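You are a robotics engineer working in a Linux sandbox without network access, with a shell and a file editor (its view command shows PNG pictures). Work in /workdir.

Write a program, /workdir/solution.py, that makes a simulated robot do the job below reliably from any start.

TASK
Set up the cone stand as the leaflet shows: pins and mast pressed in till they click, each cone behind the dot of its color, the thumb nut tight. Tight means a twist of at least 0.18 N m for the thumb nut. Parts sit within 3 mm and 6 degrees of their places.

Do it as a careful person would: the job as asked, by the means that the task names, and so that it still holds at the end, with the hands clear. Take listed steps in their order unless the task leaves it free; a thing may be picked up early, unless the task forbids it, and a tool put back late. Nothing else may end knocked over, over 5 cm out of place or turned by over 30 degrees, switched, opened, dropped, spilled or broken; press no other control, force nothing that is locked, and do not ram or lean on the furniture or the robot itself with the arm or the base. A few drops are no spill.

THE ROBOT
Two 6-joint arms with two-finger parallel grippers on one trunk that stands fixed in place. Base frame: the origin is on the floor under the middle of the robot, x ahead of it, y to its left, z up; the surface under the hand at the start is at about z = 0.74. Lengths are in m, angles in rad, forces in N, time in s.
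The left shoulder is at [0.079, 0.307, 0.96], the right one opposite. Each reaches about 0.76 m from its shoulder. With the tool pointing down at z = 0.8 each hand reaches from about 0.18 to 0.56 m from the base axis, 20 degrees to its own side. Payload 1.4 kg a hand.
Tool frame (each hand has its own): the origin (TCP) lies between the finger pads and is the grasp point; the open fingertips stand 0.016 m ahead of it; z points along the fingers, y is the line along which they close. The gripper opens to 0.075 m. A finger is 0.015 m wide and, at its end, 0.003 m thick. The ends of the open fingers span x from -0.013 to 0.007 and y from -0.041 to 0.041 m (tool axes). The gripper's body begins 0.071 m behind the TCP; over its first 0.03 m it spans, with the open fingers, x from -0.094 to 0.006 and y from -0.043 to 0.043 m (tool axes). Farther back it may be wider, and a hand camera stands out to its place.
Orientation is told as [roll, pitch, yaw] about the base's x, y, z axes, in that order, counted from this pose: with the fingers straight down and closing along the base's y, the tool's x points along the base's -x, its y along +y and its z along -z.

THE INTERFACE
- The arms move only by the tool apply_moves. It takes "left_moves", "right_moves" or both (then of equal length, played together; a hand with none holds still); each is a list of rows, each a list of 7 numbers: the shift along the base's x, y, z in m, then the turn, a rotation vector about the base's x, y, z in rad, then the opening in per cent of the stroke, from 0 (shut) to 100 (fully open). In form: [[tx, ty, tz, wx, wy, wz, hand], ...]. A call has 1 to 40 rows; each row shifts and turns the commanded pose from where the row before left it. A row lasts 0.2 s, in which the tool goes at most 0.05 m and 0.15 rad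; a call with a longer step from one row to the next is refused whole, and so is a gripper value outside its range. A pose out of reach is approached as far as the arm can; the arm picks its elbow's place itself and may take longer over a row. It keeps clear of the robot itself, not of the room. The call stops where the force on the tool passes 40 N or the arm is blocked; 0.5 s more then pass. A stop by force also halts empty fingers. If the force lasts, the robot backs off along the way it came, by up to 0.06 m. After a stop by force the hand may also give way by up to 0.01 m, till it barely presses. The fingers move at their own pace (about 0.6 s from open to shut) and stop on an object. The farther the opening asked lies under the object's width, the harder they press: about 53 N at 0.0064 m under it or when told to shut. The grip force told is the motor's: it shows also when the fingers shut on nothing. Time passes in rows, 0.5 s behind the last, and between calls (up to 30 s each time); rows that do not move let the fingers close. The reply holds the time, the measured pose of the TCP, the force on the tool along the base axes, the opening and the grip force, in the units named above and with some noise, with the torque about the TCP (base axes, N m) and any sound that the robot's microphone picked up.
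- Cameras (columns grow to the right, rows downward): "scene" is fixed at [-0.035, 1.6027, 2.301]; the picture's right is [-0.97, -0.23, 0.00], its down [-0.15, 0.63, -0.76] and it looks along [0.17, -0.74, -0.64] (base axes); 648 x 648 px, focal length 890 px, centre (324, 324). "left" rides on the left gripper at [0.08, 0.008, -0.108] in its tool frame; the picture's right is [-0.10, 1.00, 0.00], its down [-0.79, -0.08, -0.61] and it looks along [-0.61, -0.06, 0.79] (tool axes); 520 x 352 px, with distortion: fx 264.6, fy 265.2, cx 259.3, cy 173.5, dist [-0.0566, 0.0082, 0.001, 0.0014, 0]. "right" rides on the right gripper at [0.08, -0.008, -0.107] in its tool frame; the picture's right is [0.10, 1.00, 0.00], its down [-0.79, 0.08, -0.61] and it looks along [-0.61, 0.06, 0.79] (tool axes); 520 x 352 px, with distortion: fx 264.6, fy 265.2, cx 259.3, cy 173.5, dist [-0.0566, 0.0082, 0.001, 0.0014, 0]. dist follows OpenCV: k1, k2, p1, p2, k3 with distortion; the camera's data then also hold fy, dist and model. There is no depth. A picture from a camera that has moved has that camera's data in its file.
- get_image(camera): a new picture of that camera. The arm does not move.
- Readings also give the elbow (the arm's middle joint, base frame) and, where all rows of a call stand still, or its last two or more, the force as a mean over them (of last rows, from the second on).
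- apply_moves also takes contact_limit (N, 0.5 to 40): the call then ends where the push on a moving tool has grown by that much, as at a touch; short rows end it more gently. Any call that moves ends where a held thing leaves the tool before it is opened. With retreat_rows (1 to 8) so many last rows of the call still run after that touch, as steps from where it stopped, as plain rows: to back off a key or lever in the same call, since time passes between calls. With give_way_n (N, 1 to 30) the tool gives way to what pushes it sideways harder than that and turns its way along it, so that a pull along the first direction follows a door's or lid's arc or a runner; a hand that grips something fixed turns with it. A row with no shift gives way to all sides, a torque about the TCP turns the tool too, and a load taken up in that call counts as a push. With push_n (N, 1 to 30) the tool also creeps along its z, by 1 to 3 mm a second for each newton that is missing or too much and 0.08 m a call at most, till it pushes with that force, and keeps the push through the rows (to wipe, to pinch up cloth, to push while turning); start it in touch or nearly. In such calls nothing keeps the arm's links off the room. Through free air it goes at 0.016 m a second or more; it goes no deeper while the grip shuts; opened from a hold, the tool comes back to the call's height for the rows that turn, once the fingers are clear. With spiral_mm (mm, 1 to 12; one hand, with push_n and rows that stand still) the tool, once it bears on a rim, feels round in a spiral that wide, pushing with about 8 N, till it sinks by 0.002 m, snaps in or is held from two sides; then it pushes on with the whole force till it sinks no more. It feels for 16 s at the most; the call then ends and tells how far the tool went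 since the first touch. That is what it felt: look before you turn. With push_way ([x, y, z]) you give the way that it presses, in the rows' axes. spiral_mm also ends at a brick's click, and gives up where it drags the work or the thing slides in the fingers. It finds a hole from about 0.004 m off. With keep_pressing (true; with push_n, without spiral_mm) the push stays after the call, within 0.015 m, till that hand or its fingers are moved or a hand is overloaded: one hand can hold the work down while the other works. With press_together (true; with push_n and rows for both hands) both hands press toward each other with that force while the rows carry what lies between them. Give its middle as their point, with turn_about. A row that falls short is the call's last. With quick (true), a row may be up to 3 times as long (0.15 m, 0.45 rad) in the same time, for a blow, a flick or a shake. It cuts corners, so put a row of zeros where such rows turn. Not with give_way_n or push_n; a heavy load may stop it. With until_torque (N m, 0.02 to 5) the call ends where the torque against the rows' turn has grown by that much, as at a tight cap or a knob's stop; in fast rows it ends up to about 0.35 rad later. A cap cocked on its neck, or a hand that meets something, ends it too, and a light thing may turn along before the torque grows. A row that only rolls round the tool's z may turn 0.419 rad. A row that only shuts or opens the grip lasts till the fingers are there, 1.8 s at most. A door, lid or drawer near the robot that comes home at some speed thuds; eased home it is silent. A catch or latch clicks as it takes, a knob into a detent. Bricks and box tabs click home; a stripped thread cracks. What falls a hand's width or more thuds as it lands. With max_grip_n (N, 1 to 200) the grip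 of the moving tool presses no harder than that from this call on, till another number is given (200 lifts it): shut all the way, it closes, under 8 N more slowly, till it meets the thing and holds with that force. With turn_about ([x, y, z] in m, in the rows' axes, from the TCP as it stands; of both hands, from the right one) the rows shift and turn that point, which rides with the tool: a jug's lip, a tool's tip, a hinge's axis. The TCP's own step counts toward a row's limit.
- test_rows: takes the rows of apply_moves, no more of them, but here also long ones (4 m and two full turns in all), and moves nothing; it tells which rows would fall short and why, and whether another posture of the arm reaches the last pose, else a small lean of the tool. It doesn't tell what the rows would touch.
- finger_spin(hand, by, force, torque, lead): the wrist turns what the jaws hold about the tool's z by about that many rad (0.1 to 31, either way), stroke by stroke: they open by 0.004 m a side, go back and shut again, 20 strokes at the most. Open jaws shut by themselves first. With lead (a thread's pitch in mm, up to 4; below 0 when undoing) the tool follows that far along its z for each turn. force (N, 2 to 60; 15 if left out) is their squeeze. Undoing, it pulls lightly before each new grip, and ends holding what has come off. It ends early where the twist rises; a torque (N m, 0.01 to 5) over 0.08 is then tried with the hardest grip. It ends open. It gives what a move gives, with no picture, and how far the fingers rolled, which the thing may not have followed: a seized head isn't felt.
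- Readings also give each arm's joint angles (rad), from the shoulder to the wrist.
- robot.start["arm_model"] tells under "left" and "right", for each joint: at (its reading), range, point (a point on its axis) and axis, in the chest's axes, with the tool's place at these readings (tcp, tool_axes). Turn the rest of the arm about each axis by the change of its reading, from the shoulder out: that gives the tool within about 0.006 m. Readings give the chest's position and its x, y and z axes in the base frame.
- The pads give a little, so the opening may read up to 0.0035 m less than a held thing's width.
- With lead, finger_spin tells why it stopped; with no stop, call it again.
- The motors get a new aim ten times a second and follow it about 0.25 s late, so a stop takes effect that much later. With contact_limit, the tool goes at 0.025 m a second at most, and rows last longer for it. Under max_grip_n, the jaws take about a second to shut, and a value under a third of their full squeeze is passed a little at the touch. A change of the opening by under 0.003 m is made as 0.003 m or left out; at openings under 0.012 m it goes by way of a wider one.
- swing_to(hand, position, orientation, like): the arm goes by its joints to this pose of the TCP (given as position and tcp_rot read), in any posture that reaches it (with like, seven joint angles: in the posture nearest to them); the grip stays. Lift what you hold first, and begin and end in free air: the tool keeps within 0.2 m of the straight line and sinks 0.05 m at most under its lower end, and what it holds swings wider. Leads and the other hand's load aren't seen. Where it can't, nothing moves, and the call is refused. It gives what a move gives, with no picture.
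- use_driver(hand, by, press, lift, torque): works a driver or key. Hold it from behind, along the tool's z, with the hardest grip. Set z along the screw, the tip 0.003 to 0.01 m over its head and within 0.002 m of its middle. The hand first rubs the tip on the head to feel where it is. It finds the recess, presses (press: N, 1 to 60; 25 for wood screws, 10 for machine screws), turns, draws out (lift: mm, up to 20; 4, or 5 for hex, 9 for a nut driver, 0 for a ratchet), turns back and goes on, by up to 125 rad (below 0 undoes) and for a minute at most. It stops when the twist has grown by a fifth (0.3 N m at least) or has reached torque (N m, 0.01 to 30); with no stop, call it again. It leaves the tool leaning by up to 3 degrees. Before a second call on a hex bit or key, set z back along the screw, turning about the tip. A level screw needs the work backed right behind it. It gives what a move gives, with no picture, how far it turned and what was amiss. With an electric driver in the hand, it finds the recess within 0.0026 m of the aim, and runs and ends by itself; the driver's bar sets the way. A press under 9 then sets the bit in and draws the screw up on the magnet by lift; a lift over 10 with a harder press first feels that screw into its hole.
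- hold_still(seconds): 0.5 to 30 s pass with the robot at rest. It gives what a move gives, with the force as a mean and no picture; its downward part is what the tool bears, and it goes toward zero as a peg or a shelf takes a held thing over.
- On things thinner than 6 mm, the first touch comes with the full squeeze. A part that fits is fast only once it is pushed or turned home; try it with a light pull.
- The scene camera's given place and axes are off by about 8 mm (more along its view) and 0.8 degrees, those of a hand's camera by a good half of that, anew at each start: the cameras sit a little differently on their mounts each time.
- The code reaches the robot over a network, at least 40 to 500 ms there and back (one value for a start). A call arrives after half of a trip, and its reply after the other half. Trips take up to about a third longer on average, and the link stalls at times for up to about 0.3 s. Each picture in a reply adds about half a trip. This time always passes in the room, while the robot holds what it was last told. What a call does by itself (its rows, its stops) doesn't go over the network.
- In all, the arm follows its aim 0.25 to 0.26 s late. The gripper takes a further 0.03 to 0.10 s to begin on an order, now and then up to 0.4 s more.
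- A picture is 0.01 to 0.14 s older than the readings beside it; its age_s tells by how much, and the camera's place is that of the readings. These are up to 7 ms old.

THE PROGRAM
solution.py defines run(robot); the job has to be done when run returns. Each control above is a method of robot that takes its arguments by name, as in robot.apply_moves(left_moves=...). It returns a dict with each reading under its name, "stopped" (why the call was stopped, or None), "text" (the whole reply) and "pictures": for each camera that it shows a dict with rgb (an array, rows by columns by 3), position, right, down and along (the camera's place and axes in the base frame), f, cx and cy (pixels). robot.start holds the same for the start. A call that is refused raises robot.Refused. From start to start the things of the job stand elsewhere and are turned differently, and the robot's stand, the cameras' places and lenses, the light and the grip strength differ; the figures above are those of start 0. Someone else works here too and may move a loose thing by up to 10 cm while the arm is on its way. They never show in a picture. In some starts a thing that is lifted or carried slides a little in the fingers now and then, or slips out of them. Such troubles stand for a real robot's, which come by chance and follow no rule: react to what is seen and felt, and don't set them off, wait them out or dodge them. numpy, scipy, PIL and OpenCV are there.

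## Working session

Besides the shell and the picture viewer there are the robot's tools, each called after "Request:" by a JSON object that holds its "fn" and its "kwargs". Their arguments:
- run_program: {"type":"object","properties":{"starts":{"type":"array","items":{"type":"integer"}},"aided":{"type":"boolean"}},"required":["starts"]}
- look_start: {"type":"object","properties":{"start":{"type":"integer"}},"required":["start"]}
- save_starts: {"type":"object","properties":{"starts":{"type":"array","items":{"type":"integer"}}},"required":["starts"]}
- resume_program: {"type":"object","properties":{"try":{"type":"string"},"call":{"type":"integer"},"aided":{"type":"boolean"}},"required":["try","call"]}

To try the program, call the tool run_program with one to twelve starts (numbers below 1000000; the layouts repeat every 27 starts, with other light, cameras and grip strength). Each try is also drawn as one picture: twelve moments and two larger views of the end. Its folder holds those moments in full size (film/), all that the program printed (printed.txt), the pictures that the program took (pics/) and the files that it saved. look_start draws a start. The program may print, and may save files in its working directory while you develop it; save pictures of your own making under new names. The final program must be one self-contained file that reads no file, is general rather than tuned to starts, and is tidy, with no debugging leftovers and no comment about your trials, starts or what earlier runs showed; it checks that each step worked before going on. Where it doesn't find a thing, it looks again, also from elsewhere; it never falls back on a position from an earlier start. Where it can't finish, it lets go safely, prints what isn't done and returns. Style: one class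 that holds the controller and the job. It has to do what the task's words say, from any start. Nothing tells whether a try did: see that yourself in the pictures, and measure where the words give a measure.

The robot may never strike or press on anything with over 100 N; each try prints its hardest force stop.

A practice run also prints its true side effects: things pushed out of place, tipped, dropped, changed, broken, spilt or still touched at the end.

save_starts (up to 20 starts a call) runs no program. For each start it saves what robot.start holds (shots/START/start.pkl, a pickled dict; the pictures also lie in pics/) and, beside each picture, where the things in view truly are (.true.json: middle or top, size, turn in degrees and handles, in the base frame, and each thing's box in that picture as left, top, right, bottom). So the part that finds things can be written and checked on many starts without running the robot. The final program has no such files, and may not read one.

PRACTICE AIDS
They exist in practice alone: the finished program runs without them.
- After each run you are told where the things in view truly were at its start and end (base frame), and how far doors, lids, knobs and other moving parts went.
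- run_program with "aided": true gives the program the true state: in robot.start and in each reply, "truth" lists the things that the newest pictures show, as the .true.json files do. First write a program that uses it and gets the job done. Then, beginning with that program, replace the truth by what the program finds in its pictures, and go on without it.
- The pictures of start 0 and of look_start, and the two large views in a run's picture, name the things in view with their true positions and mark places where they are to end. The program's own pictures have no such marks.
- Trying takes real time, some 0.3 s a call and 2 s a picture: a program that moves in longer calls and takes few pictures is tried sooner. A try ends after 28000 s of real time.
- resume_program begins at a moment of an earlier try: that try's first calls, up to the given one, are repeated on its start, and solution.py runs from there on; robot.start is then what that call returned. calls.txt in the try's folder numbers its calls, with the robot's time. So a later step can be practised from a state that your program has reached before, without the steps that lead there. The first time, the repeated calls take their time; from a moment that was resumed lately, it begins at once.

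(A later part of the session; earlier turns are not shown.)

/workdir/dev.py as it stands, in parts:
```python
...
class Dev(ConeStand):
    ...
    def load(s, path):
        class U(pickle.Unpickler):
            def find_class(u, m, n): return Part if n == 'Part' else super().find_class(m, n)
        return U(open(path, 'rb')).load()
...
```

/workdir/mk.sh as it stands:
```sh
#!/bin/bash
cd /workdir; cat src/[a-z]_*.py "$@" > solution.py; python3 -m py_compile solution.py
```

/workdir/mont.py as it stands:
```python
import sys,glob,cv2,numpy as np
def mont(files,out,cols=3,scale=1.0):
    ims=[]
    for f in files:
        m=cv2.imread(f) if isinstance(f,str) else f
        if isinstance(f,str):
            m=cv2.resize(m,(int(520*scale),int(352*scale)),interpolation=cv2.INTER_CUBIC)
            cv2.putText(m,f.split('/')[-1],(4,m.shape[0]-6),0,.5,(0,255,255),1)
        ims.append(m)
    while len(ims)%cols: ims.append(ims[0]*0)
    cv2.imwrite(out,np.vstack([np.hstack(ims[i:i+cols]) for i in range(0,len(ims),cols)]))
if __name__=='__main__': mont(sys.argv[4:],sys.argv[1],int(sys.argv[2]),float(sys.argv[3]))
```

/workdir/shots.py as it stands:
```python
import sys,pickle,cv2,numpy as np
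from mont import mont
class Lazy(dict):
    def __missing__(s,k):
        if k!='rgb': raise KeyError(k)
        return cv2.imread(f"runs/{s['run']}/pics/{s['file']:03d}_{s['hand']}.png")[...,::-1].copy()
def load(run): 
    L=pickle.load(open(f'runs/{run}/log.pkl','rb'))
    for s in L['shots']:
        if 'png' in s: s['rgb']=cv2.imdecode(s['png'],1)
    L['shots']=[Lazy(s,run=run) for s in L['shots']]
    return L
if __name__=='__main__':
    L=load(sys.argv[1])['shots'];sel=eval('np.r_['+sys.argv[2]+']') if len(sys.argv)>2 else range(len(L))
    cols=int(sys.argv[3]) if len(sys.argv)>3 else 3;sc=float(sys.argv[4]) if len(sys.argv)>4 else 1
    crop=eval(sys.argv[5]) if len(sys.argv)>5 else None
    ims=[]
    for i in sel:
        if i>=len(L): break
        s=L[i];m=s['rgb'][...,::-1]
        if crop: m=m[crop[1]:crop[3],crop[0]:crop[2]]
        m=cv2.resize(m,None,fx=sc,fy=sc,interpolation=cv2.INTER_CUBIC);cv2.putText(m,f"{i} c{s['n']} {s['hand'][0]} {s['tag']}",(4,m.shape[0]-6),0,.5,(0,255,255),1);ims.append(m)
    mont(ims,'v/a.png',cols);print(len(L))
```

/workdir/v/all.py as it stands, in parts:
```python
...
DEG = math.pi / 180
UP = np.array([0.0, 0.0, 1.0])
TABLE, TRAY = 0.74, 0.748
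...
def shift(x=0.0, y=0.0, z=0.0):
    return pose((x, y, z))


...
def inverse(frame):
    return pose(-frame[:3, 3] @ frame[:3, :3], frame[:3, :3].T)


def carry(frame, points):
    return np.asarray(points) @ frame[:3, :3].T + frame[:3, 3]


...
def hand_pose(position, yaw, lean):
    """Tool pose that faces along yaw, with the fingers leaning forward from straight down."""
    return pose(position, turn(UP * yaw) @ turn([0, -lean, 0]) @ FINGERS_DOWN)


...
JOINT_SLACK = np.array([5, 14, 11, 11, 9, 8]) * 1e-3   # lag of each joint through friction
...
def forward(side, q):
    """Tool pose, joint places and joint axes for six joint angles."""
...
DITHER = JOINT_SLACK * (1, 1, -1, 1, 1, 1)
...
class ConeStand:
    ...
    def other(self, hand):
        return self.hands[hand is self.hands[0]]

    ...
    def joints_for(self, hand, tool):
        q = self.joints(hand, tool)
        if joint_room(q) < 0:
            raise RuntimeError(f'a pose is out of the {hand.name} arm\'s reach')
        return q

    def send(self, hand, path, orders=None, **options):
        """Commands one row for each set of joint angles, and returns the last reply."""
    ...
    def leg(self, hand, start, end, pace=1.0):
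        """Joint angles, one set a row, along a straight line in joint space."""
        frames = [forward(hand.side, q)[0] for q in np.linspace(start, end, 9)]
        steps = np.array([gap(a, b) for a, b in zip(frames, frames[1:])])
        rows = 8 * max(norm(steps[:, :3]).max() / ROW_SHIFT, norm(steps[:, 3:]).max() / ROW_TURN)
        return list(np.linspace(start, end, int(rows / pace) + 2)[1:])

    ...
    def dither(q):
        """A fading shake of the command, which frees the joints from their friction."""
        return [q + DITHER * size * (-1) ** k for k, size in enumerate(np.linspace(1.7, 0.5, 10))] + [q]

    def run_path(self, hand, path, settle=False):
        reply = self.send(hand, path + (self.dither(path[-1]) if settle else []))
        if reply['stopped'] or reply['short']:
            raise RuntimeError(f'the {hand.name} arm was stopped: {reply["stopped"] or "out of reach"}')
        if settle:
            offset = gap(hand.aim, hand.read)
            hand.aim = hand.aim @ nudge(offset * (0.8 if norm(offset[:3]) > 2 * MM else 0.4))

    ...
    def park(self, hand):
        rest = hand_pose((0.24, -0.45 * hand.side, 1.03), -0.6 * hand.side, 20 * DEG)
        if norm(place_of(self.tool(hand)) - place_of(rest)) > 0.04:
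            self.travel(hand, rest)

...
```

View /workdir/runs/019_start2/film.png

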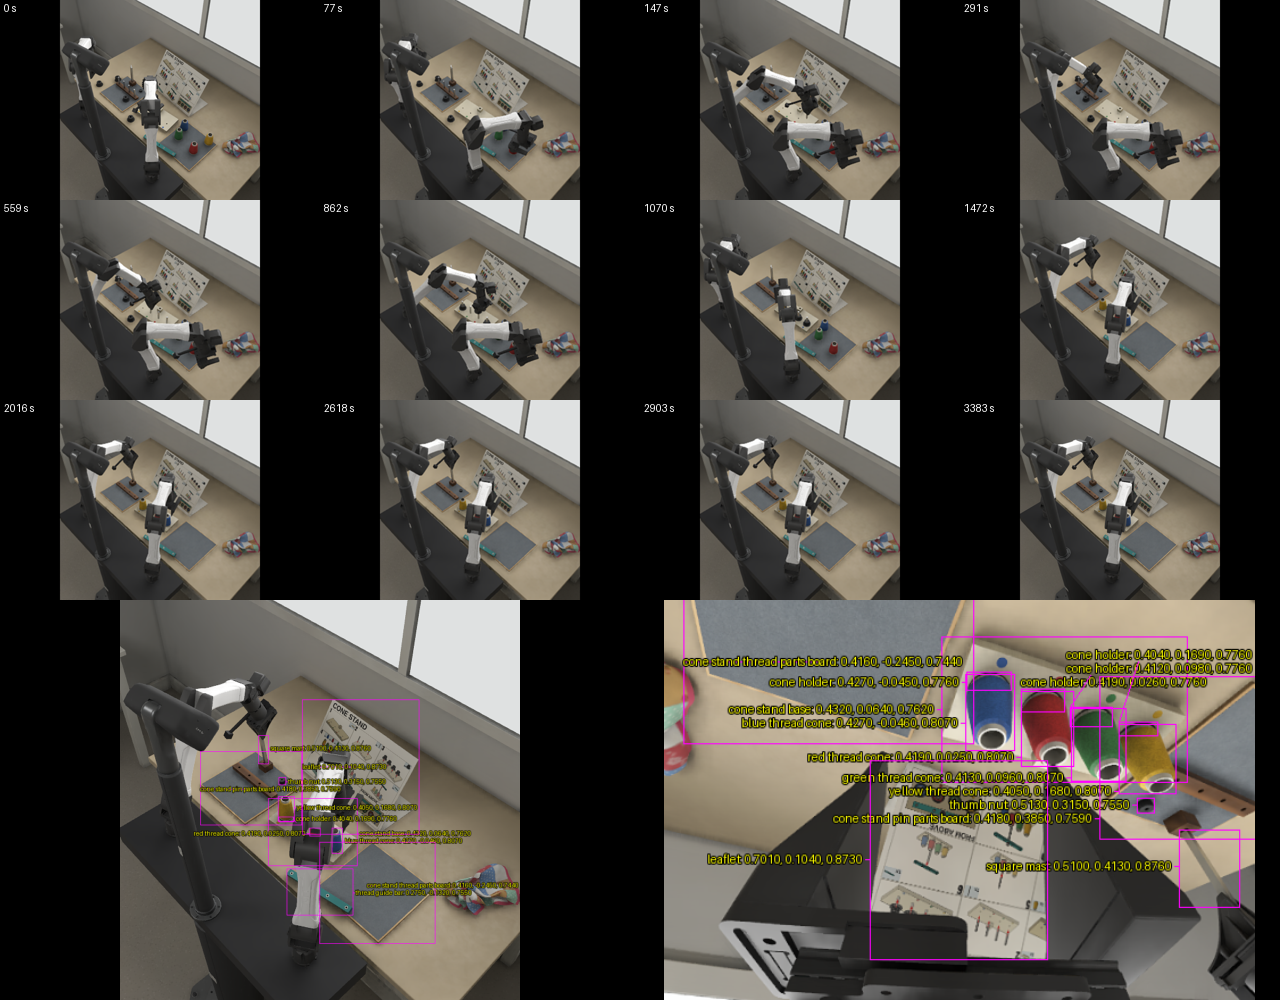

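```bash
cd /workdir; cut -c1-200 runs/019_start2/log.txt | awk -F'[][ ]' '$2>=65 && $2<=210' | grep -v "measure pin\|fit sight" | cut -c1-130; python3 -c "import mujoco" ; python3 -c "import numba"; which gcc cc
```

```text
[65 t118] base [415.3  78.3 740. ] yaw 8.9 tilt 0.0 ['yellow', 'green', 'red', 'blue']
[65 t118]   base  [415.3  78.3 740. ] yaw 8.9 tilt 0.0
[65 t118]   socket  [457.7  85.  761. ] yaw 8.9 tilt 0.0
[65 t118]   rack  [408.2 397.5 745.2] yaw 1.8 tilt 0.1
[65 t118]   block  [487.2 430.1 745.3] yaw 1.8 tilt 0.1
[65 t118]   pin  [405.4 487.5 749.2] yaw 1.8 tilt 0.1
[65 t118]   pin  [407.3 427.5 749.2] yaw 1.8 tilt 0.1
[65 t118]   pin  [409.2 367.5 749.1] yaw 1.8 tilt 0.1
[65 t118]   pin  [411.1 307.6 749.1] yaw 1.8 tilt 0.1
[65 t118]   mast  [487.2 430.1 745.3] yaw 1.8 tilt 0.1
[65 t118]   cone yellow [ 521.8 -312.4  744.7] yaw -91.4 tilt 0.5
[65 t118]   cone green [ 405.  -159.2  746.1] yaw -89.9 tilt 0.5
[65 t118]   cone red [ 399.9 -294.6  743.5] yaw -89.6 tilt 0.5
[65 t118]   cone blue [ 482.6 -132.9  744.4] yaw -90.0 tilt 0.6
[65 t118]   bar  [ 267.2 -128.9  750.9] yaw 11.0 tilt 3.3
[65 t118]   holder  [434.5 547.4 742.1] yaw -89.8 tilt 10.5
[65 t118]   holder  [267.2 169.3 738.9] yaw -90.3 tilt 1.7
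[65 t118]   holder  [296.  596.3 742.5] yaw -89.8 tilt 4.2
[65 t118]   holder  [350.2 332.5 744.6] yaw -89.8 tilt 0.9
[65 t118]   nut  [488.3 328.9 743.3] yaw -90.1 tilt 3.1
[65 t118] checkpoint 01_pin call 65 cpu 16
[65 t118] GRASP pin  left az 15 lean 25 follow 1 roll 0 ease 0.99 [409.2 367.5 749.1] yaw 1.8 tilt 0.1
[74 t138]   shut 10.5
[76 t140] DELIVER pin base [416.1 -30.8 749. ] yaw 8.9 tilt 0.0
[78 t147]     at [ 2.4  0.4 61.3] ERR [-0.  -0.1 -1.7] tilt 2.1/1
[80 t151]     at [ 1.6  1.7 24.4] ERR [-0.6  0.2 -1.6] tilt 0.8/3
[85 t164]     at [-1.9  0.2 14.5] ERR [-0.5 -0.1 -2.5] tilt 1.9/4
[90 t179]   bear 2 w1.0 aim 8.3 at [-3.6  0.4  9.3] rot [-0.4  0.2 -0.1] F [0.4 0.9 1.4]
[91 t181]   bear 2 w1.0 aim 2.3 at [-2.6  0.   9.1] rot [-0.3  0.  -0.1] F [ 3.  -2.  -0.4]
[92 t183]   bear 3 w1.5 aim 2.1 at [-1.6  0.1  8.8] rot [-0.3 -0.1 -0.1] F [-0.1 -0.4  3.8]
[93 t185]   bear 4 w2.0 aim 2.0 at [-2.1  0.1  8.5] rot [-0.4 -0.3 -0.1] F [-1.8  1.4  4.1]
[94 t187]   bear 0 w0.0 aim 9.9 at [-2.   1.1 11. ] rot [-0.2 -0.1 -0.2] F [-4.2  4.1 -2.1]
[96 t188]     at [-2.6  2.5 13.3] ERR [ 0.1 -0.3 -1.7] tilt 1.0/3
[101 t201]     at [-0.9  2.5 13.9] ERR [-0.5 -0.1 -2.1] tilt 0.8/4
[106 t216]   bear 2 w1.0 aim 7.7 at [-2.   0.5  9.4] rot [-0.2  0.3 -0.1] F [-0.4 -0.6  1.5]
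[107 t218]   bear 2 w1.0 aim 2.4 at [-1.6  0.1  8.6] rot [-0.1  0.1 -0.1] F [-2.4  1.7  3.5]
[108 t220]   bear 3 w1.5 aim 2.0 at [-1.9 -0.9  8.7] rot [-0.4 -0.1 -0.3] F [ 2.9 -2.8  3.8]
[109 t222]   bear 4 w2.0 aim 2.0 at [-1.6 -0.6  8.5] rot [-0.7 -0.3 -0.2] F [0.  0.6 5.7]
[110 t224]   bear 0 w0.0 aim 9.9 at [-0.5 -0.4 12.3] rot [-0.2 -0.3 -0.3] F [-5.7  7.6 -1.4]
[112 t225]     at [ 0.8 -0.7 17.7] ERR [ 0.  -0.1 -1.3] tilt 0.9/3
[117 t238]     at [-1.9  1.5 14.3] ERR [-0.8  0.2 -1.7] tilt 2.0/4
[122 t253]   bear 2 w1.0 aim 9.0 at [-2.3  1.2  9.4] rot [-0.2  0.4  0.1] F [0.5 0.3 2.4]
[123 t255]   bear 2 w1.0 aim 2.4 at [-0.7 -0.1  7.9] rot [-0.1 -0.2  0. ] F [ 1.5 -1.1  2.5]
[124 t257]   bear 2 w1.0 aim 2.0 at [ 1.1 -0.3  6.8] rot [-0.1 -0.4  0.1] F [ 0.2 -0.6  1. ]
[125 t259]   bear 3 w1.5 aim 2.0 at [ 0.3 -0.9  5.9] rot [-0.3 -0.2 -0.1] F [-1.3  0.8  0.9]
[126 t261]   bear 4 w2.0 aim 2.0 at [-0.3 -1.2  4.6] rot [-0.6 -0.3 -0. ] F [ 2.7 -1.8  4.3]
[127 t263]   bear 0 w0.0 aim 6.0 at [ 0.4 -0.5  5.9] rot [-0.3 -0.3  0. ] F [-2.7  1.9 -1.1]
[128 t264]   bear 8 w0.0 aim 3.9 at [-1.8 -2.3  2.7] rot [-0.7 -0.4 -0.2] F [-4.2  5.2  5.5]
[129 t265]   bear 12 w0.0 aim 0.7 at [-3.5 -2.7 -0.7] rot [-0.8 -0.2 -0. ] F [ 0.9  1.5 10.6]
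[130 t267]   bear 16 w0.0 aim -2.7 at [-3.1 -2.7 -1.9] rot [-1.  -0.4  0.1] F [ 2.5 -2.7 14.2]
[131 t268]    >> heard: snap
[131 t268]   bear 20 w0.0 aim -3.9 at [-5.5 -1.5 -7.4] rot [-1.3  0.   0.1] F [ 1.7  0.1 15.8]
[132 t270]   bear 0 w0.0 aim -1.0 at [-0.  -0.5 -2. ] rot [-0.4 -0.6  0.4] F [-4.   4.1 -6.2]
[136 t273] confirm pin [1, 0] 0.91 [ 0.3 -0.4  0.6 -0.   0.8 -0.7]
[136 t273]   placed ERR [-1.6 -0.1  0. ] tilt 0.0/1
[136 t273] checkpoint 02_pin call 136 cpu 22
[136 t273] GRASP pin  left az 0 lean 25 follow 1 roll 0 ease 1.00 [411.1 307.6 749.1] yaw 1.8 tilt 0.1
[144 t291]   shut 10.9
[146 t293] DELIVER pin base [404.5  40.  749. ] yaw 8.8 tilt 0.0
[148 t298]     at [ 1.5  1.8 61.3] ERR [-0.2 -0.3 -1.7] tilt 2.5/1
[150 t302]     at [ 0.3  0.9 22.8] ERR [ 0.1 -0.8 -2.2] tilt 0.3/4
[155 t314]     at [ 0.3  0.  13.7] ERR [-0.1 -0.4 -2.3] tilt 0.3/4
[156 t317]   bear 2 w1.0 aim 6.7 at [-0.6 -0.7  9.1] rot [-0.1 -0.  -0.1] F [ 1.1 -0.7  5.2]
[157 t319]   bear 2 w1.0 aim 2.1 at [ 0.  -1.5  9. ] rot [-0.2 -0.3  0.1] F [-1.6  2.   3.4]
[158 t321]   bear 3 w1.5 aim 2.0 at [ 0.  -1.   7.8] rot [-0.3 -0.3 -0.1] F [ 0.9 -1.2  4.3]
[159 t323]   bear 4 w2.0 aim 2.0 at [-0.4 -2.5  8.1] rot [-0.4 -0.5 -0.1] F [-0.7  1.3  6.9]
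[160 t325]   bear 0 w0.0 aim 9.5 at [ 0.2  1.1 10. ] rot [-0.3 -0.1  0.1] F [-6.4  4.3 -1. ]
[162 t326]     at [-2.9  2.7 11.6] ERR [-0.6 -0.4 -2.4] tilt 1.1/5
[167 t339]     at [ 1.4  1.3 15.9] ERR [-0.1 -0.1 -2.1] tilt 0.3/4
[172 t354]   bear 2 w1.0 aim 7.8 at [-2.7  1.   8.7] rot [-0.2  0.4  0.1] F [ 0.4 -0.5  0.2]
[173 t356]   bear 2 w1.0 aim 2.0 at [-1.2  0.1  8.4] rot [-0.2 -0.   0. ] F [-1.1  0.7  3.6]
[174 t358]   bear 3 w1.5 aim 2.0 at [-2.1 -0.7  7.9] rot [-0.2 -0.  -0.2] F [0.9 0.7 5.6]
[175 t360]   bear 4 w2.0 aim 2.0 at [-1.8 -0.2  6.9] rot [-0.3 -0.2  0.1] F [-1.6  1.4  5.4]
[176 t362]   bear 0 w0.0 aim 8.3 at [-0.8 -0.6 10. ] rot [-0.  -0.3  0.1] F [-7.9  7.4  0.2]
[178 t363]     at [-2.8  3.1 12. ] ERR [-0.8  0.  -2. ] tilt 0.8/4
[180 t367]     at [-0.   0.8 15.7] ERR [-0.4 -0.6 -2.3] tilt 0.3/4
[185 t382]   bear 2 w1.0 aim 7.7 at [-1.6  0.7  9.4] rot [-0.2  0.1  0. ] F [-0.1  0.5  1.1]
[186 t384]   bear 2 w1.0 aim 2.4 at [ 1.6 -0.9  7.8] rot [-0.2 -0.5 -0.1] F [-1.8  1.9  1.3]
[187 t386]   bear 2 w1.0 aim 2.0 at [ 2.7 -0.9  6.8] rot [-0.2 -0.7  0.1] F [-1.1 -0.6  2.2]
[188 t388]   bear 3 w1.5 aim 2.0 at [ 1.3 -2.8  5.7] rot [-0.4 -0.5  0. ] F [ 2.2 -1.7  5.1]
[189 t390]   bear 4 w2.0 aim 2.0 at [ 0.7 -2.1  4.2] rot [-0.6 -0.5  0.1] F [-3.3  3.5  2.7]
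[190 t392]   bear 8 w0.0 aim 2.2 at [ 0.2 -3.   3.5] rot [-0.8 -0.6  0.1] F [ 2.5 -2.5  6.3]
[191 t393]   bear 12 w0.0 aim 1.5 at [-0.2 -3.1  1.2] rot [-0.9 -0.4  0.2] F [ 2.1 -3.2  7.9]
[192 t394]   bear 16 w0.0 aim -0.8 at [-2.  -3.4 -0.9] rot [-1.  -0.3  0. ] F [ 2.6 -0.3 14.1]
[193 t395]   bear 20 w0.0 aim -2.9 at [-3.1 -3.3 -2.8] rot [-1.2 -0.   0.2] F [-1.2  1.5 18.8]
[194 t397]   bear 24 w0.0 aim -4.8 at [-3.9 -2.  -4.5] rot [-1.5  0.3  0.3] F [-2.3  2.4 20.2]
[195 t398]    >> heard: snap
[195 t398]   bear 28 w0.0 aim -6.5 at [ -7.8  -2.1 -10.7] rot [-1.6  0.8  0.2] F [ 1.5 -0.8 22.3]
[196 t400]   bear 0 w0.0 aim -1.0 at [ 1.6 -1.3 -2.2] rot [-0.6 -0.5  0.4] F [-1.7  2.  -0.6]
[200 t403] confirm pin [1, 0] 0.99 [ 2.  -2.3 -4.  -1.  -0.1 -0.1]
[200 t403]   placed ERR [-2.1  0.5  0. ] tilt 0.0/3
[200 t403] checkpoint 03_pin call 200 cpu 28
[200 t403] GRASP pin  left az 15 lean 25 follow 1 roll 0 ease 0.99 [407.3 427.5 749.2] yaw 1.8 tilt 0.1
[208 t421]   shut 10.5
[210 t423] DELIVER pin base [393.8 111.1 749. ] yaw 8.7 tilt 0.0Traceback (most recent call last):
  File "<string>", line 1, in <module>
    import numba
ModuleNotFoundError: No module named 'numba'
which: no gcc in (/usr/local/sbin:/usr/local/bin:/usr/sbin:/usr/bin:/sbin:/bin)
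which: no cc in (/usr/local/sbin:/usr/local/bin:/usr/sbin:/usr/bin:/sbin:/bin)
```

```bash
cd /workdir; cat > x2.py <<'E'
def run(robot):
    s = Dev(robot); rec = []; rng = np.random.default_rng(1)
    L, R = s.hands; s.ceiling = TABLE + .12
    for hand, nominal in ((L, hand_pose((0.42, 0.08, 0.95), -.6, 25 * DEG)), (R, hand_pose((0.45, -0.15, 0.93), .3, 40 * DEG))):
        s.park(s.other(hand))
        s.run_path(hand, s.leg(hand, hand.q, s.joints_for(hand, nominal)))
        for rep in range(8):
            for v in range(9):
                goal = shift(*rng.uniform(-.003, .003, 3)) @ nominal
                q = s.joints_for(hand, goal); up = s.joints_for(hand, shift(z=.015) @ goal)
                side = np.array([.02, 0, 0, 0, .03, .03])
                top = up + side
                if v < 3: path = [top, top] + list(np.linspace(top, q, (4, 9, 3)[v])[1:])
                if v == 3: path = [q] + s.dither(q)
                if v == 4: path = [q + DITHER * a * (-1) ** k for k, a in enumerate(np.linspace(2.4, 0.9, 20))] + [q]
                if v == 5: path = [q + DITHER * a * (-1) ** (k // 2) for k, a in enumerate(np.linspace(1.8, 0.7, 16))] + [q]
                if v == 6:
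                    top = q + np.sign(up - q + side * 10) * (2 * JOINT_SLACK + .02); path = [top, top] + list(np.linspace(top, q, 5)[1:])
                if v == 7:
                    top = q + np.sign(up - q + side * 10) * (2 * JOINT_SLACK + .02); path = [top, top] + list(np.linspace(top, q, 13)[1:])
                if v == 8: path = [q + DITHER * a * (-1) ** k for k, a in enumerate(np.linspace(3.0, 1.2, 10))] + [q]
                s.send(hand, path)
                rec.append((hand.side, v, q, hand.q, up - q, hand.read))
    pickle.dump(rec, open('rec.pkl', 'wb'))
E
./mk.sh dev.py x2.py
```

```text
(no output)
```

Request:
{"fn": "run_program", "kwargs": {"starts": [2,5,9]}}

```text
start 2: the program ran to its end; ended at 436 s after 148 calls; force stops 0; side effects: none; picture: runs/021_start2/film.png
truly, at the start (base frame, m): cone stand base middle [0.432, 0.064, 0.762], turned -84.0 degrees; cone holder middle [0.332, 0.592, 0.755], turned 135.0 degrees; yellow thread cone middle [0.521, -0.329, 0.791], turned -73.0 degrees; cone holder middle [0.467, 0.538, 0.76], turned -71.0 degrees; green thread cone middle [0.411, -0.17, 0.791], turned -90.0 degrees; cone holder middle [0.286, 0.162, 0.755], turned -144.0 degrees; red thread cone middle [0.401, -0.305, 0.791], turned -90.0 degrees; cone holder middle [0.375, 0.323, 0.763], turned -14.0 degrees; blue thread cone middle [0.489, -0.147, 0.791], turned -118.0 degrees; thread guide bar middle [0.275, -0.132, 0.755], turned -81.0 degrees; spool pin middle [0.436, 0.475, 0.793], turned -90.0 degrees; spool pin middle [0.436, 0.415, 0.793], turned -90.0 degrees; spool pin middle [0.436, 0.355, 0.793], turned -90.0 degrees; spool pin middle [0.436, 0.295, 0.793], turned -90.0 degrees; square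 mast middle [0.516, 0.415, 0.843], turned -90.0 degrees; thumb nut middle [0.511, 0.315, 0.755], turned -90.0 degrees
truly, at the end (base frame, m): cone stand base middle [0.432, 0.064, 0.762], turned -84.0 degrees; cone holder middle [0.332, 0.592, 0.755], turned 135.0 degrees; yellow thread cone middle [0.521, -0.329, 0.791], turned -73.0 degrees; cone holder middle [0.467, 0.538, 0.76], turned -71.0 degrees; green thread cone middle [0.411, -0.17, 0.791], turned -90.0 degrees; cone holder middle [0.286, 0.162, 0.755], turned -144.0 degrees; red thread cone middle [0.401, -0.305, 0.791], turned -90.0 degrees; cone holder middle [0.375, 0.323, 0.763], turned -14.0 degrees; blue thread cone middle [0.489, -0.147, 0.791], turned -118.0 degrees; thread guide bar middle [0.275, -0.132, 0.755], turned -81.0 degrees; spool pin middle [0.436, 0.475, 0.793], turned -90.0 degrees; spool pin middle [0.436, 0.415, 0.793], turned -90.0 degrees; spool pin middle [0.436, 0.355, 0.793], turned -90.0 degrees; spool pin middle [0.436, 0.295, 0.793], turned -90.0 degrees; square mast middle [0.516, 0.415, 0.843], turned -90.0 degrees; thumb nut middle [0.511, 0.315, 0.755], turned -90.0 degrees

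start 5: the program ran to its end; ended at 470 s after 148 calls; force stops 0; side effects: none; picture: runs/021_start5/film.png
truly, at the start (base frame, m): cone stand base middle [0.417, -0.026, 0.762], turned -93.0 degrees; cone holder middle [0.285, 0.28, 0.763], turned 42.0 degrees; yellow thread cone middle [0.436, -0.424, 0.791], turned -92.0 degrees; cone holder middle [0.277, 0.204, 0.763], turned -177.0 degrees; green thread cone middle [0.35, -0.277, 0.791], turned -92.0 degrees; cone holder middle [0.218, 0.396, 0.76], turned -2.0 degrees; red thread cone middle [0.336, -0.411, 0.791], turned -92.0 degrees; cone holder middle [0.63, 0.249, 0.755], turned -13.0 degrees; blue thread cone middle [0.462, -0.247, 0.791], turned -155.0 degrees; thread guide bar middle [0.238, -0.242, 0.756], turned -91.0 degrees; spool pin middle [0.386, 0.375, 0.793], turned -90.0 degrees; spool pin middle [0.386, 0.315, 0.793], turned -90.0 degrees; spool pin middle [0.386, 0.255, 0.793], turned -90.0 degrees; spool pin middle [0.386, 0.195, 0.793], turned -90.0 degrees; square mast middle [0.466, 0.315, 0.843], turned -90.0 degrees; thumb nut middle [0.451, 0.202, 0.755], turned 150.0 degrees
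truly, at the end (base frame, m): cone stand base middle [0.417, -0.026, 0.762], turned -93.0 degrees; cone holder middle [0.285, 0.28, 0.763], turned 42.0 degrees; yellow thread cone middle [0.436, -0.424, 0.791], turned -92.0 degrees; cone holder middle [0.277, 0.204, 0.763], turned -177.0 degrees; green thread cone middle [0.35, -0.277, 0.791], turned -92.0 degrees; cone holder middle [0.218, 0.396, 0.76], turned -2.0 degrees; red thread cone middle [0.336, -0.411, 0.791], turned -92.0 degrees; cone holder middle [0.63, 0.249, 0.755], turned -13.0 degrees; blue thread cone middle [0.462, -0.247, 0.791], turned -155.0 degrees; thread guide bar middle [0.238, -0.242, 0.756], turned -91.0 degrees; spool pin middle [0.386, 0.375, 0.793], turned -90.0 degrees; spool pin middle [0.386, 0.315, 0.793], turned -90.0 degrees; spool pin middle [0.386, 0.255, 0.793], turned -90.0 degrees; spool pin middle [0.386, 0.195, 0.793], turned -90.0 degrees; square mast middle [0.466, 0.315, 0.843], turned -90.0 degrees; thumb nut middle [0.451, 0.202, 0.755], turned 150.0 degrees

start 9: the program ran to its end; ended at 435 s after 148 calls; force stops 0; side effects: none; picture: runs/021_start9/film.png
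truly, at the start (base frame, m): cone stand base middle [0.436, -0.027, 0.762], turned -96.0 degrees; cone holder middle [0.313, 0.497, 0.755], turned 125.0 degrees; yellow thread cone middle [0.529, -0.417, 0.791], turned -71.0 degrees; cone holder middle [0.286, 0.293, 0.763], turned -169.0 degrees; green thread cone middle [0.414, -0.251, 0.791], turned -105.0 degrees; cone holder middle [0.287, 0.088, 0.755], turned -126.0 degrees; red thread cone middle [0.419, -0.404, 0.791], turned -85.0 degrees; cone holder middle [0.686, 0.305, 0.755], turned 139.0 degrees; blue thread cone middle [0.513, -0.284, 0.791], turned -85.0 degrees; thread guide bar middle [0.323, -0.437, 0.756], turned 87.0 degrees; spool pin middle [0.436, 0.375, 0.793], turned -90.0 degrees; spool pin middle [0.436, 0.315, 0.793], turned -90.0 degrees; spool pin middle [0.436, 0.255, 0.793], turned -90.0 degrees; spool pin middle [0.436, 0.195, 0.793], turned -90.0 degrees; square mast middle [0.516, 0.315, 0.843], turned -90.0 degrees; thumb nut middle [0.524, 0.213, 0.755], turned -26.0 degrees
truly, at the end (base frame, m): cone stand base middle [0.436, -0.027, 0.762], turned -96.0 degrees; cone holder middle [0.313, 0.497, 0.755], turned 125.0 degrees; yellow thread cone middle [0.529, -0.417, 0.791], turned -71.0 degrees; cone holder middle [0.286, 0.293, 0.763], turned -169.0 degrees; green thread cone middle [0.414, -0.251, 0.791], turned -105.0 degrees; cone holder middle [0.287, 0.088, 0.755], turned -126.0 degrees; red thread cone middle [0.419, -0.404, 0.791], turned -85.0 degrees; cone holder middle [0.686, 0.305, 0.755], turned 139.0 degrees; blue thread cone middle [0.513, -0.284, 0.791], turned -85.0 degrees; thread guide bar middle [0.323, -0.437, 0.756], turned 87.0 degrees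; spool pin middle [0.436, 0.375, 0.793], turned -90.0 degrees; spool pin middle [0.436, 0.315, 0.793], turned -90.0 degrees; spool pin middle [0.436, 0.255, 0.793], turned -90.0 degrees; spool pin middle [0.436, 0.195, 0.793], turned -90.0 degrees; square mast middle [0.516, 0.315, 0.843], turned -90.0 degrees; thumb nut middle [0.524, 0.213, 0.755], turned -26.0 degrees
```

```bash
cd /workdir; cat > a2.py <<'E'
import sys; sys.argv=['x']
from off import *
np.set_printoptions(precision=1, suppress=True, linewidth=200)
for st in (2,5,9):
    rec = pickle.load(open(f'runs/021_start{st}/rec.pkl','rb'))
    for side in (-1,1):
        print('start',st,'side',side, 'dq/15mm', [r[4] for r in rec if r[0]==side][0]*1000)
        for v in range(9):
            R=[r for r in rec if r[0]==side and r[1]==v]
            e=np.array([r[3]-r[2] for r in R])
            def tip(q):
                T=forward(side,q)[0]; return T
            d=[]
            for r in R:
                G=tip(r[2]); p=G[:3,3]-UP*.05
                d.append(carry(tip(r[3])@inverse(G),p)-p)
            d=np.array(d)*1000
            print(' v',v,'lag',e.mean(0)*1000,'sd',e.std(0)*1000,'tip mean',d.mean(0),'sd',d.std(0))
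E
python3 a2.py
```

```text
start 2 side -1 dq/15mm [  0.   -4.1 -54.2  58.2   0.    0. ]
 v 0 lag [ 7.4  5.6 -3.2  5.8 12.5 11.5] sd [1.7 7.8 5.9 5.7 2.9 3.5] tip mean [-1.6 -0.5 -1.6] sd [0.6 0.7 4.2]
 v 1 lag [ 6.7  4.2 -3.8  6.2 13.3 11.1] sd [0.9 8.2 4.7 5.  2.5 3.5] tip mean [-1.2 -0.2 -0.8] sd [0.4 0.4 3.8]
 v 2 lag [ 7.2  4.6 -5.8  7.2  9.8  9.6] sd [1.4 6.1 6.7 6.5 1.8 2.4] tip mean [-1.4 -1.  -0.5] sd [0.6 0.5 3.8]
 v 3 lag [ 2.6  5.5  5.5 -4.5  4.7  0.8] sd [1.3 1.5 4.9 4.7 1.9 1.6] tip mean [-0.7  0.3 -3.6] sd [0.5 0.7 1.3]
 v 4 lag [ 1.7  3.3  7.8 -4.8  2.5  0.5] sd [2.  2.  5.5 5.7 2.1 2. ] tip mean [-1.2  0.5 -3.5] sd [0.4 0.7 1.6]
 v 5 lag [ 2.3  2.8  9.2 -4.4  5.2  1.3] sd [1.4 0.9 4.7 5.4 2.9 2.4] tip mean [-1.5  1.  -3.8] sd [0.6 0.6 1.1]
 v 6 lag [  6.9 -12.9   1.3  -0.5  10.8   7.5] sd [2.5 2.7 3.6 3.5 3.9 3.4] tip mean [-0.2 -1.2  4.8] sd [0.6 0.5 0.9]
 v 7 lag [  7.9 -12.7   0.5   1.   13.7   9.4] sd [1.3 2.3 3.8 2.9 3.5 1.9] tip mean [-0.3 -1.   4.9] sd [0.5 0.4 1.5]
 v 8 lag [ 2.2  2.2  8.7 -7.3  3.9  1.3] sd [1.  1.7 3.5 3.8 1.3 1.6] tip mean [-0.7  0.2 -3.2] sd [0.7 0.5 1.2]
start 2 side 1 dq/15mm [  0.  -16.2 -43.6  59.8   0.    0. ]
 v 0 lag [ 6.5 -6.7 -0.7  5.7 10.9  6.3] sd [1.9 4.  4.  4.8 2.6 2.5] tip mean [-1.   0.6  2.3] sd [0.4 0.7 2.3]
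 v 1 lag [ 6.9 -6.6 -2.9  8.2 12.7  7.5] sd [2.1 4.8 3.7 4.8 2.2 2. ] tip mean [-0.9  0.5  2.7] sd [0.5 0.6 1.8]
 v 2 lag [ 7.  -9.9 -3.2  8.   9.5  5.4] sd [2.6 3.9 3.6 4.1 3.2 2.2] tip mean [-0.7  1.2  4.2] sd [0.7 0.6 1.9]
 v 3 lag [ 2.8 -1.4  8.1 -5.7  1.4 -1.2] sd [1.4 1.5 3.7 5.8 2.1 1. ] tip mean [-1.4  0.3 -1.7] sd [0.5 0.6 0.8]
 v 4 lag [ 1.6 -1.7 10.  -6.2 -1.  -1.6] sd [2.6 1.4 3.8 5.7 3.  1.3] tip mean [-1.8  0.1 -2.2] sd [0.5 0.7 0.7]
 v 5 lag [ 1.8 -1.7  9.5 -6.3  1.8 -1.8] sd [2.1 1.6 3.6 5.  1.8 1.6] tip mean [-1.4 -0.3 -2. ] sd [0.4 0.9 0.9]
 v 6 lag [  6.8 -13.4   1.1   3.7  12.    5.9] sd [1.7 1.9 3.3 4.7 2.1 2.3] tip mean [-0.5  0.7  4.6] sd [0.4 0.7 0.4]
 v 7 lag [  7.9 -15.1   3.1  -0.2  13.8   5.2] sd [1.3 1.2 3.4 5.4 1.3 1.5] tip mean [-0.1  0.9  5. ] sd [0.5 0.6 0.8]
 v 8 lag [ 1.9 -2.9 11.2 -8.9  0.5 -3.3] sd [2.6 1.  2.7 5.1 2.2 2.2] tip mean [-1.3 -0.1 -1.8] sd [0.6 0.9 0.8]
start 5 side -1 dq/15mm [  0.   -4.1 -54.2  58.2   0.    0. ]
 v 0 lag [ 7.8  5.2 -2.2  5.4 12.2 11. ] sd [1.8 7.7 3.6 3.6 2.5 2.4] tip mean [-1.8 -0.6 -1.8] sd [0.7 0.3 2.9]
 v 1 lag [ 5.5  2.8 -3.   5.  11.1 12. ] sd [1.1 7.  6.7 5.6 2.  3.1] tip mean [-1.  -0.2 -0.5] sd [0.7 0.8 3.9]
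 v 2 lag [ 5.9  3.5 -4.3  4.6  9.1  8.7] sd [2.6 5.8 6.1 6.4 2.1 2.7] tip mean [-0.8 -0.8 -0.3] sd [0.9 1.1 3. ]
 v 3 lag [ 2.6  4.2  6.7 -6.   3.3  1.9] sd [1.3 2.  4.4 4.7 1.8 2.6] tip mean [-0.8 -0.1 -3.4] sd [0.5 0.4 1.5]
 v 4 lag [ 1.1  1.7  8.9 -5.7  2.4  2.2] sd [1.1 1.9 5.5 3.6 1.6 1.2] tip mean [-1.1  0.6 -3.1] sd [0.7 0.6 1.2]
 v 5 lag [ 0.9  3.1  7.7 -6.3  1.5  2.1] sd [1.6 2.1 4.2 5.1 1.6 2.5] tip mean [-0.8  0.2 -3.3] sd [0.9 0.6 1.2]
 v 6 lag [  4.9 -10.4  -1.    2.5  10.2   8.9] sd [1.6 2.8 4.5 3.7 3.1 2.4] tip mean [-0.1 -0.5  4.3] sd [0.8 0.7 1.8]
 v 7 lag [  7.  -12.7   2.1  -0.6  13.2  10.1] sd [2.2 2.2 4.4 3.2 4.2 1.9] tip mean [-0.2 -0.8  4.5] sd [0.6 0.4 1.8]
 v 8 lag [ 1.3  2.2  7.8 -7.3  1.5  2.1] sd [1.2 1.5 6.  6.5 2.  2.8] tip mean [-0.6 -0.1 -2.9] sd [0.7 0.4 1.3]
start 5 side 1 dq/15mm [  0.  -16.2 -43.6  59.8   0.    0. ]
 v 0 lag [ 7.5 -4.  -3.7  3.2 13.2  7. ] sd [0.6 6.3 5.8 6.  1.8 1.6] tip mean [0.4 1.2 2.6] sd [0.9 0.8 2.2]
 v 1 lag [ 6.6 -4.  -5.5  6.9 15.1  9.1] sd [1.4 5.2 4.6 4.9 1.8 2. ] tip mean [0.2 0.5 2.8] sd [0.8 0.7 2.2]
 v 2 lag [ 6.1 -6.1 -4.7  2.4  9.3  5.5] sd [2.  4.5 4.5 5.2 2.5 1.6] tip mean [1.  1.5 3.9] sd [1.1 0.7 2.7]
 v 3 lag [ 2.6  1.7  5.4 -7.5  3.  -0.2] sd [2.  1.8 3.9 4.8 2.3 1.7] tip mean [-0.2  0.4 -1.7] sd [0.8 0.7 1. ]
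 v 4 lag [ 1.4  0.   8.4 -6.   2.  -0.2] sd [1.7 1.8 3.4 4.8 1.5 1.7] tip mean [-1.3 -0.4 -2.3] sd [0.7 0.7 0.7]
 v 5 lag [ 2.3  0.3  7.7 -6.9  2.2 -1.1] sd [1.5 1.7 2.2 3.9 1.3 1.7] tip mean [-0.9  0.1 -2.1] sd [0.6 0.7 0.8]
 v 6 lag [  7.8 -13.   -0.7   1.   13.5   8.2] sd [2.9 1.3 5.5 6.9 3.4 2.5] tip mean [0.5 1.4 5.4] sd [0.6 0.8 1.3]
 v 7 lag [  7.7 -12.7   0.6  -3.1  14.8   7.6] sd [3.  1.6 4.7 6.8 3.3 1.7] tip mean [1.2 1.3 5.3] sd [0.5 1.  0.9]
 v 8 lag [ 2.6  1.2  8.9 -9.4  1.8 -2.4] sd [2.6 2.2 3.9 5.5 2.8 2.2] tip mean [-0.9  0.3 -2.5] sd [0.7 1.  0.8]
start 9 side -1 dq/15mm [  0.   -4.1 -54.2  58.2   0.    0. ]
 v 0 lag [ 5.3  5.2 -4.5  6.2  9.4  7.6] sd [ 2.7 10.1  4.8  5.4  2.8  3.1] tip mean [-1.  -0.2 -1.1] sd [0.9 0.8 4.8]
 v 1 lag [ 5.4  4.7 -5.7  6.5 10.9 10.8] sd [1.8 8.5 5.  4.4 2.8 2.7] tip mean [-0.7 -0.3 -0.5] sd [0.8 0.5 3.9]
 v 2 lag [ 6.7  5.8 -5.8  6.1  9.6  7.4] sd [2.6 8.2 4.6 3.4 3.3 3.3] tip mean [-1.  -0.9 -0.9] sd [0.8 0.6 3.6]
 v 3 lag [ 1.7  5.9  5.  -2.3  4.5  2. ] sd [1.1 2.6 6.6 6.5 1.5 2. ] tip mean [-1.   0.7 -3.8] sd [0.5 0.5 1.6]
 v 4 lag [ 0.8  4.   6.1 -4.4  4.   0.7] sd [1.1 1.6 4.5 4.5 1.6 1. ] tip mean [-0.5  0.9 -3.2] sd [0.5 0.4 1.5]
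 v 5 lag [ 1.2  4.7  4.  -3.7  4.2  0.8] sd [1.8 2.5 5.1 4.4 2.2 2.1] tip mean [-0.2  0.5 -2.9] sd [0.8 0.9 2. ]
 v 6 lag [ 4.7 -9.3 -6.3  6.6 10.5  5.9] sd [2.7 1.4 4.9 4.4 2.9 2.8] tip mean [ 0.4 -0.4  5.3] sd [0.5 0.9 1.2]
 v 7 lag [  6.1 -13.8   0.4  -0.1  11.5   7.7] sd [2.2 1.8 6.5 5.7 2.3 2.1] tip mean [ 0.2 -0.9  5.4] sd [0.8 0.8 1.8]
 v 8 lag [ 0.7  5.1  8.5 -5.6  2.6  1.2] sd [2.9 1.9 7.5 5.1 3.8 4.2] tip mean [-1.   0.9 -4.3] sd [1.2 0.7 1.8]
start 9 side 1 dq/15mm [  0.  -16.2 -43.6  59.8   0.    0. ]
 v 0 lag [ 5.7 -4.6 -1.1  1.9 10.8 10.3] sd [3.3 5.3 3.8 4.9 3.8 1.4] tip mean [-0.1  1.   2.1] sd [0.6 0.8 2. ]
 v 1 lag [ 6.1 -5.6 -0.3  6.2  9.3  8.7] sd [1.8 5.7 7.  7.5 2.6 2.5] tip mean [-1.5  0.8  1.6] sd [0.5 0.6 2. ]
 v 2 lag [ 5.6 -9.  -0.5  0.7  7.6  7.6] sd [3.7 4.1 6.7 8.  4.2 3.1] tip mean [0.2 1.6 3.7] sd [1.1 1.  2.9]
 v 3 lag [  2.9  -0.7   9.5 -10.2   0.2  -0.1] sd [1.6 1.8 4.1 4.2 2.  0.9] tip mean [-0.9  0.9 -1.9] sd [0.8 0.4 1.1]
 v 4 lag [ 1.9 -0.2 10.7 -8.9  0.9  0.3] sd [2.2 1.7 3.5 5.  2.6 1.8] tip mean [-1.5  0.1 -2.7] sd [0.9 0.7 0.9]
 v 5 lag [  0.8  -0.   11.3 -12.2  -0.1  -1.3] sd [2.2 2.3 2.9 6.  2.6 1.9] tip mean [-0.7 -0.  -2.6] sd [0.7 0.8 0.8]
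 v 6 lag [  6.5 -14.1  -0.3   3.    9.9   9.9] sd [1.8 2.5 6.  7.9 2.1 2.1] tip mean [-0.1  1.5  5.4] sd [0.4 0.6 1.3]
 v 7 lag [  5.6 -13.3   3.4  -2.7   9.8  10.5] sd [2.8 2.9 4.3 5.8 2.4 2.1] tip mean [0.2 1.3 4.5] sd [0.7 1.1 1. ]
 v 8 lag [  2.6  -0.9  12.5 -13.5   1.4   0.4] sd [2.2 2.4 4.1 6.4 2.9 2.1] tip mean [-0.9  0.5 -2.5] sd [1.  0.7 0.9]
```

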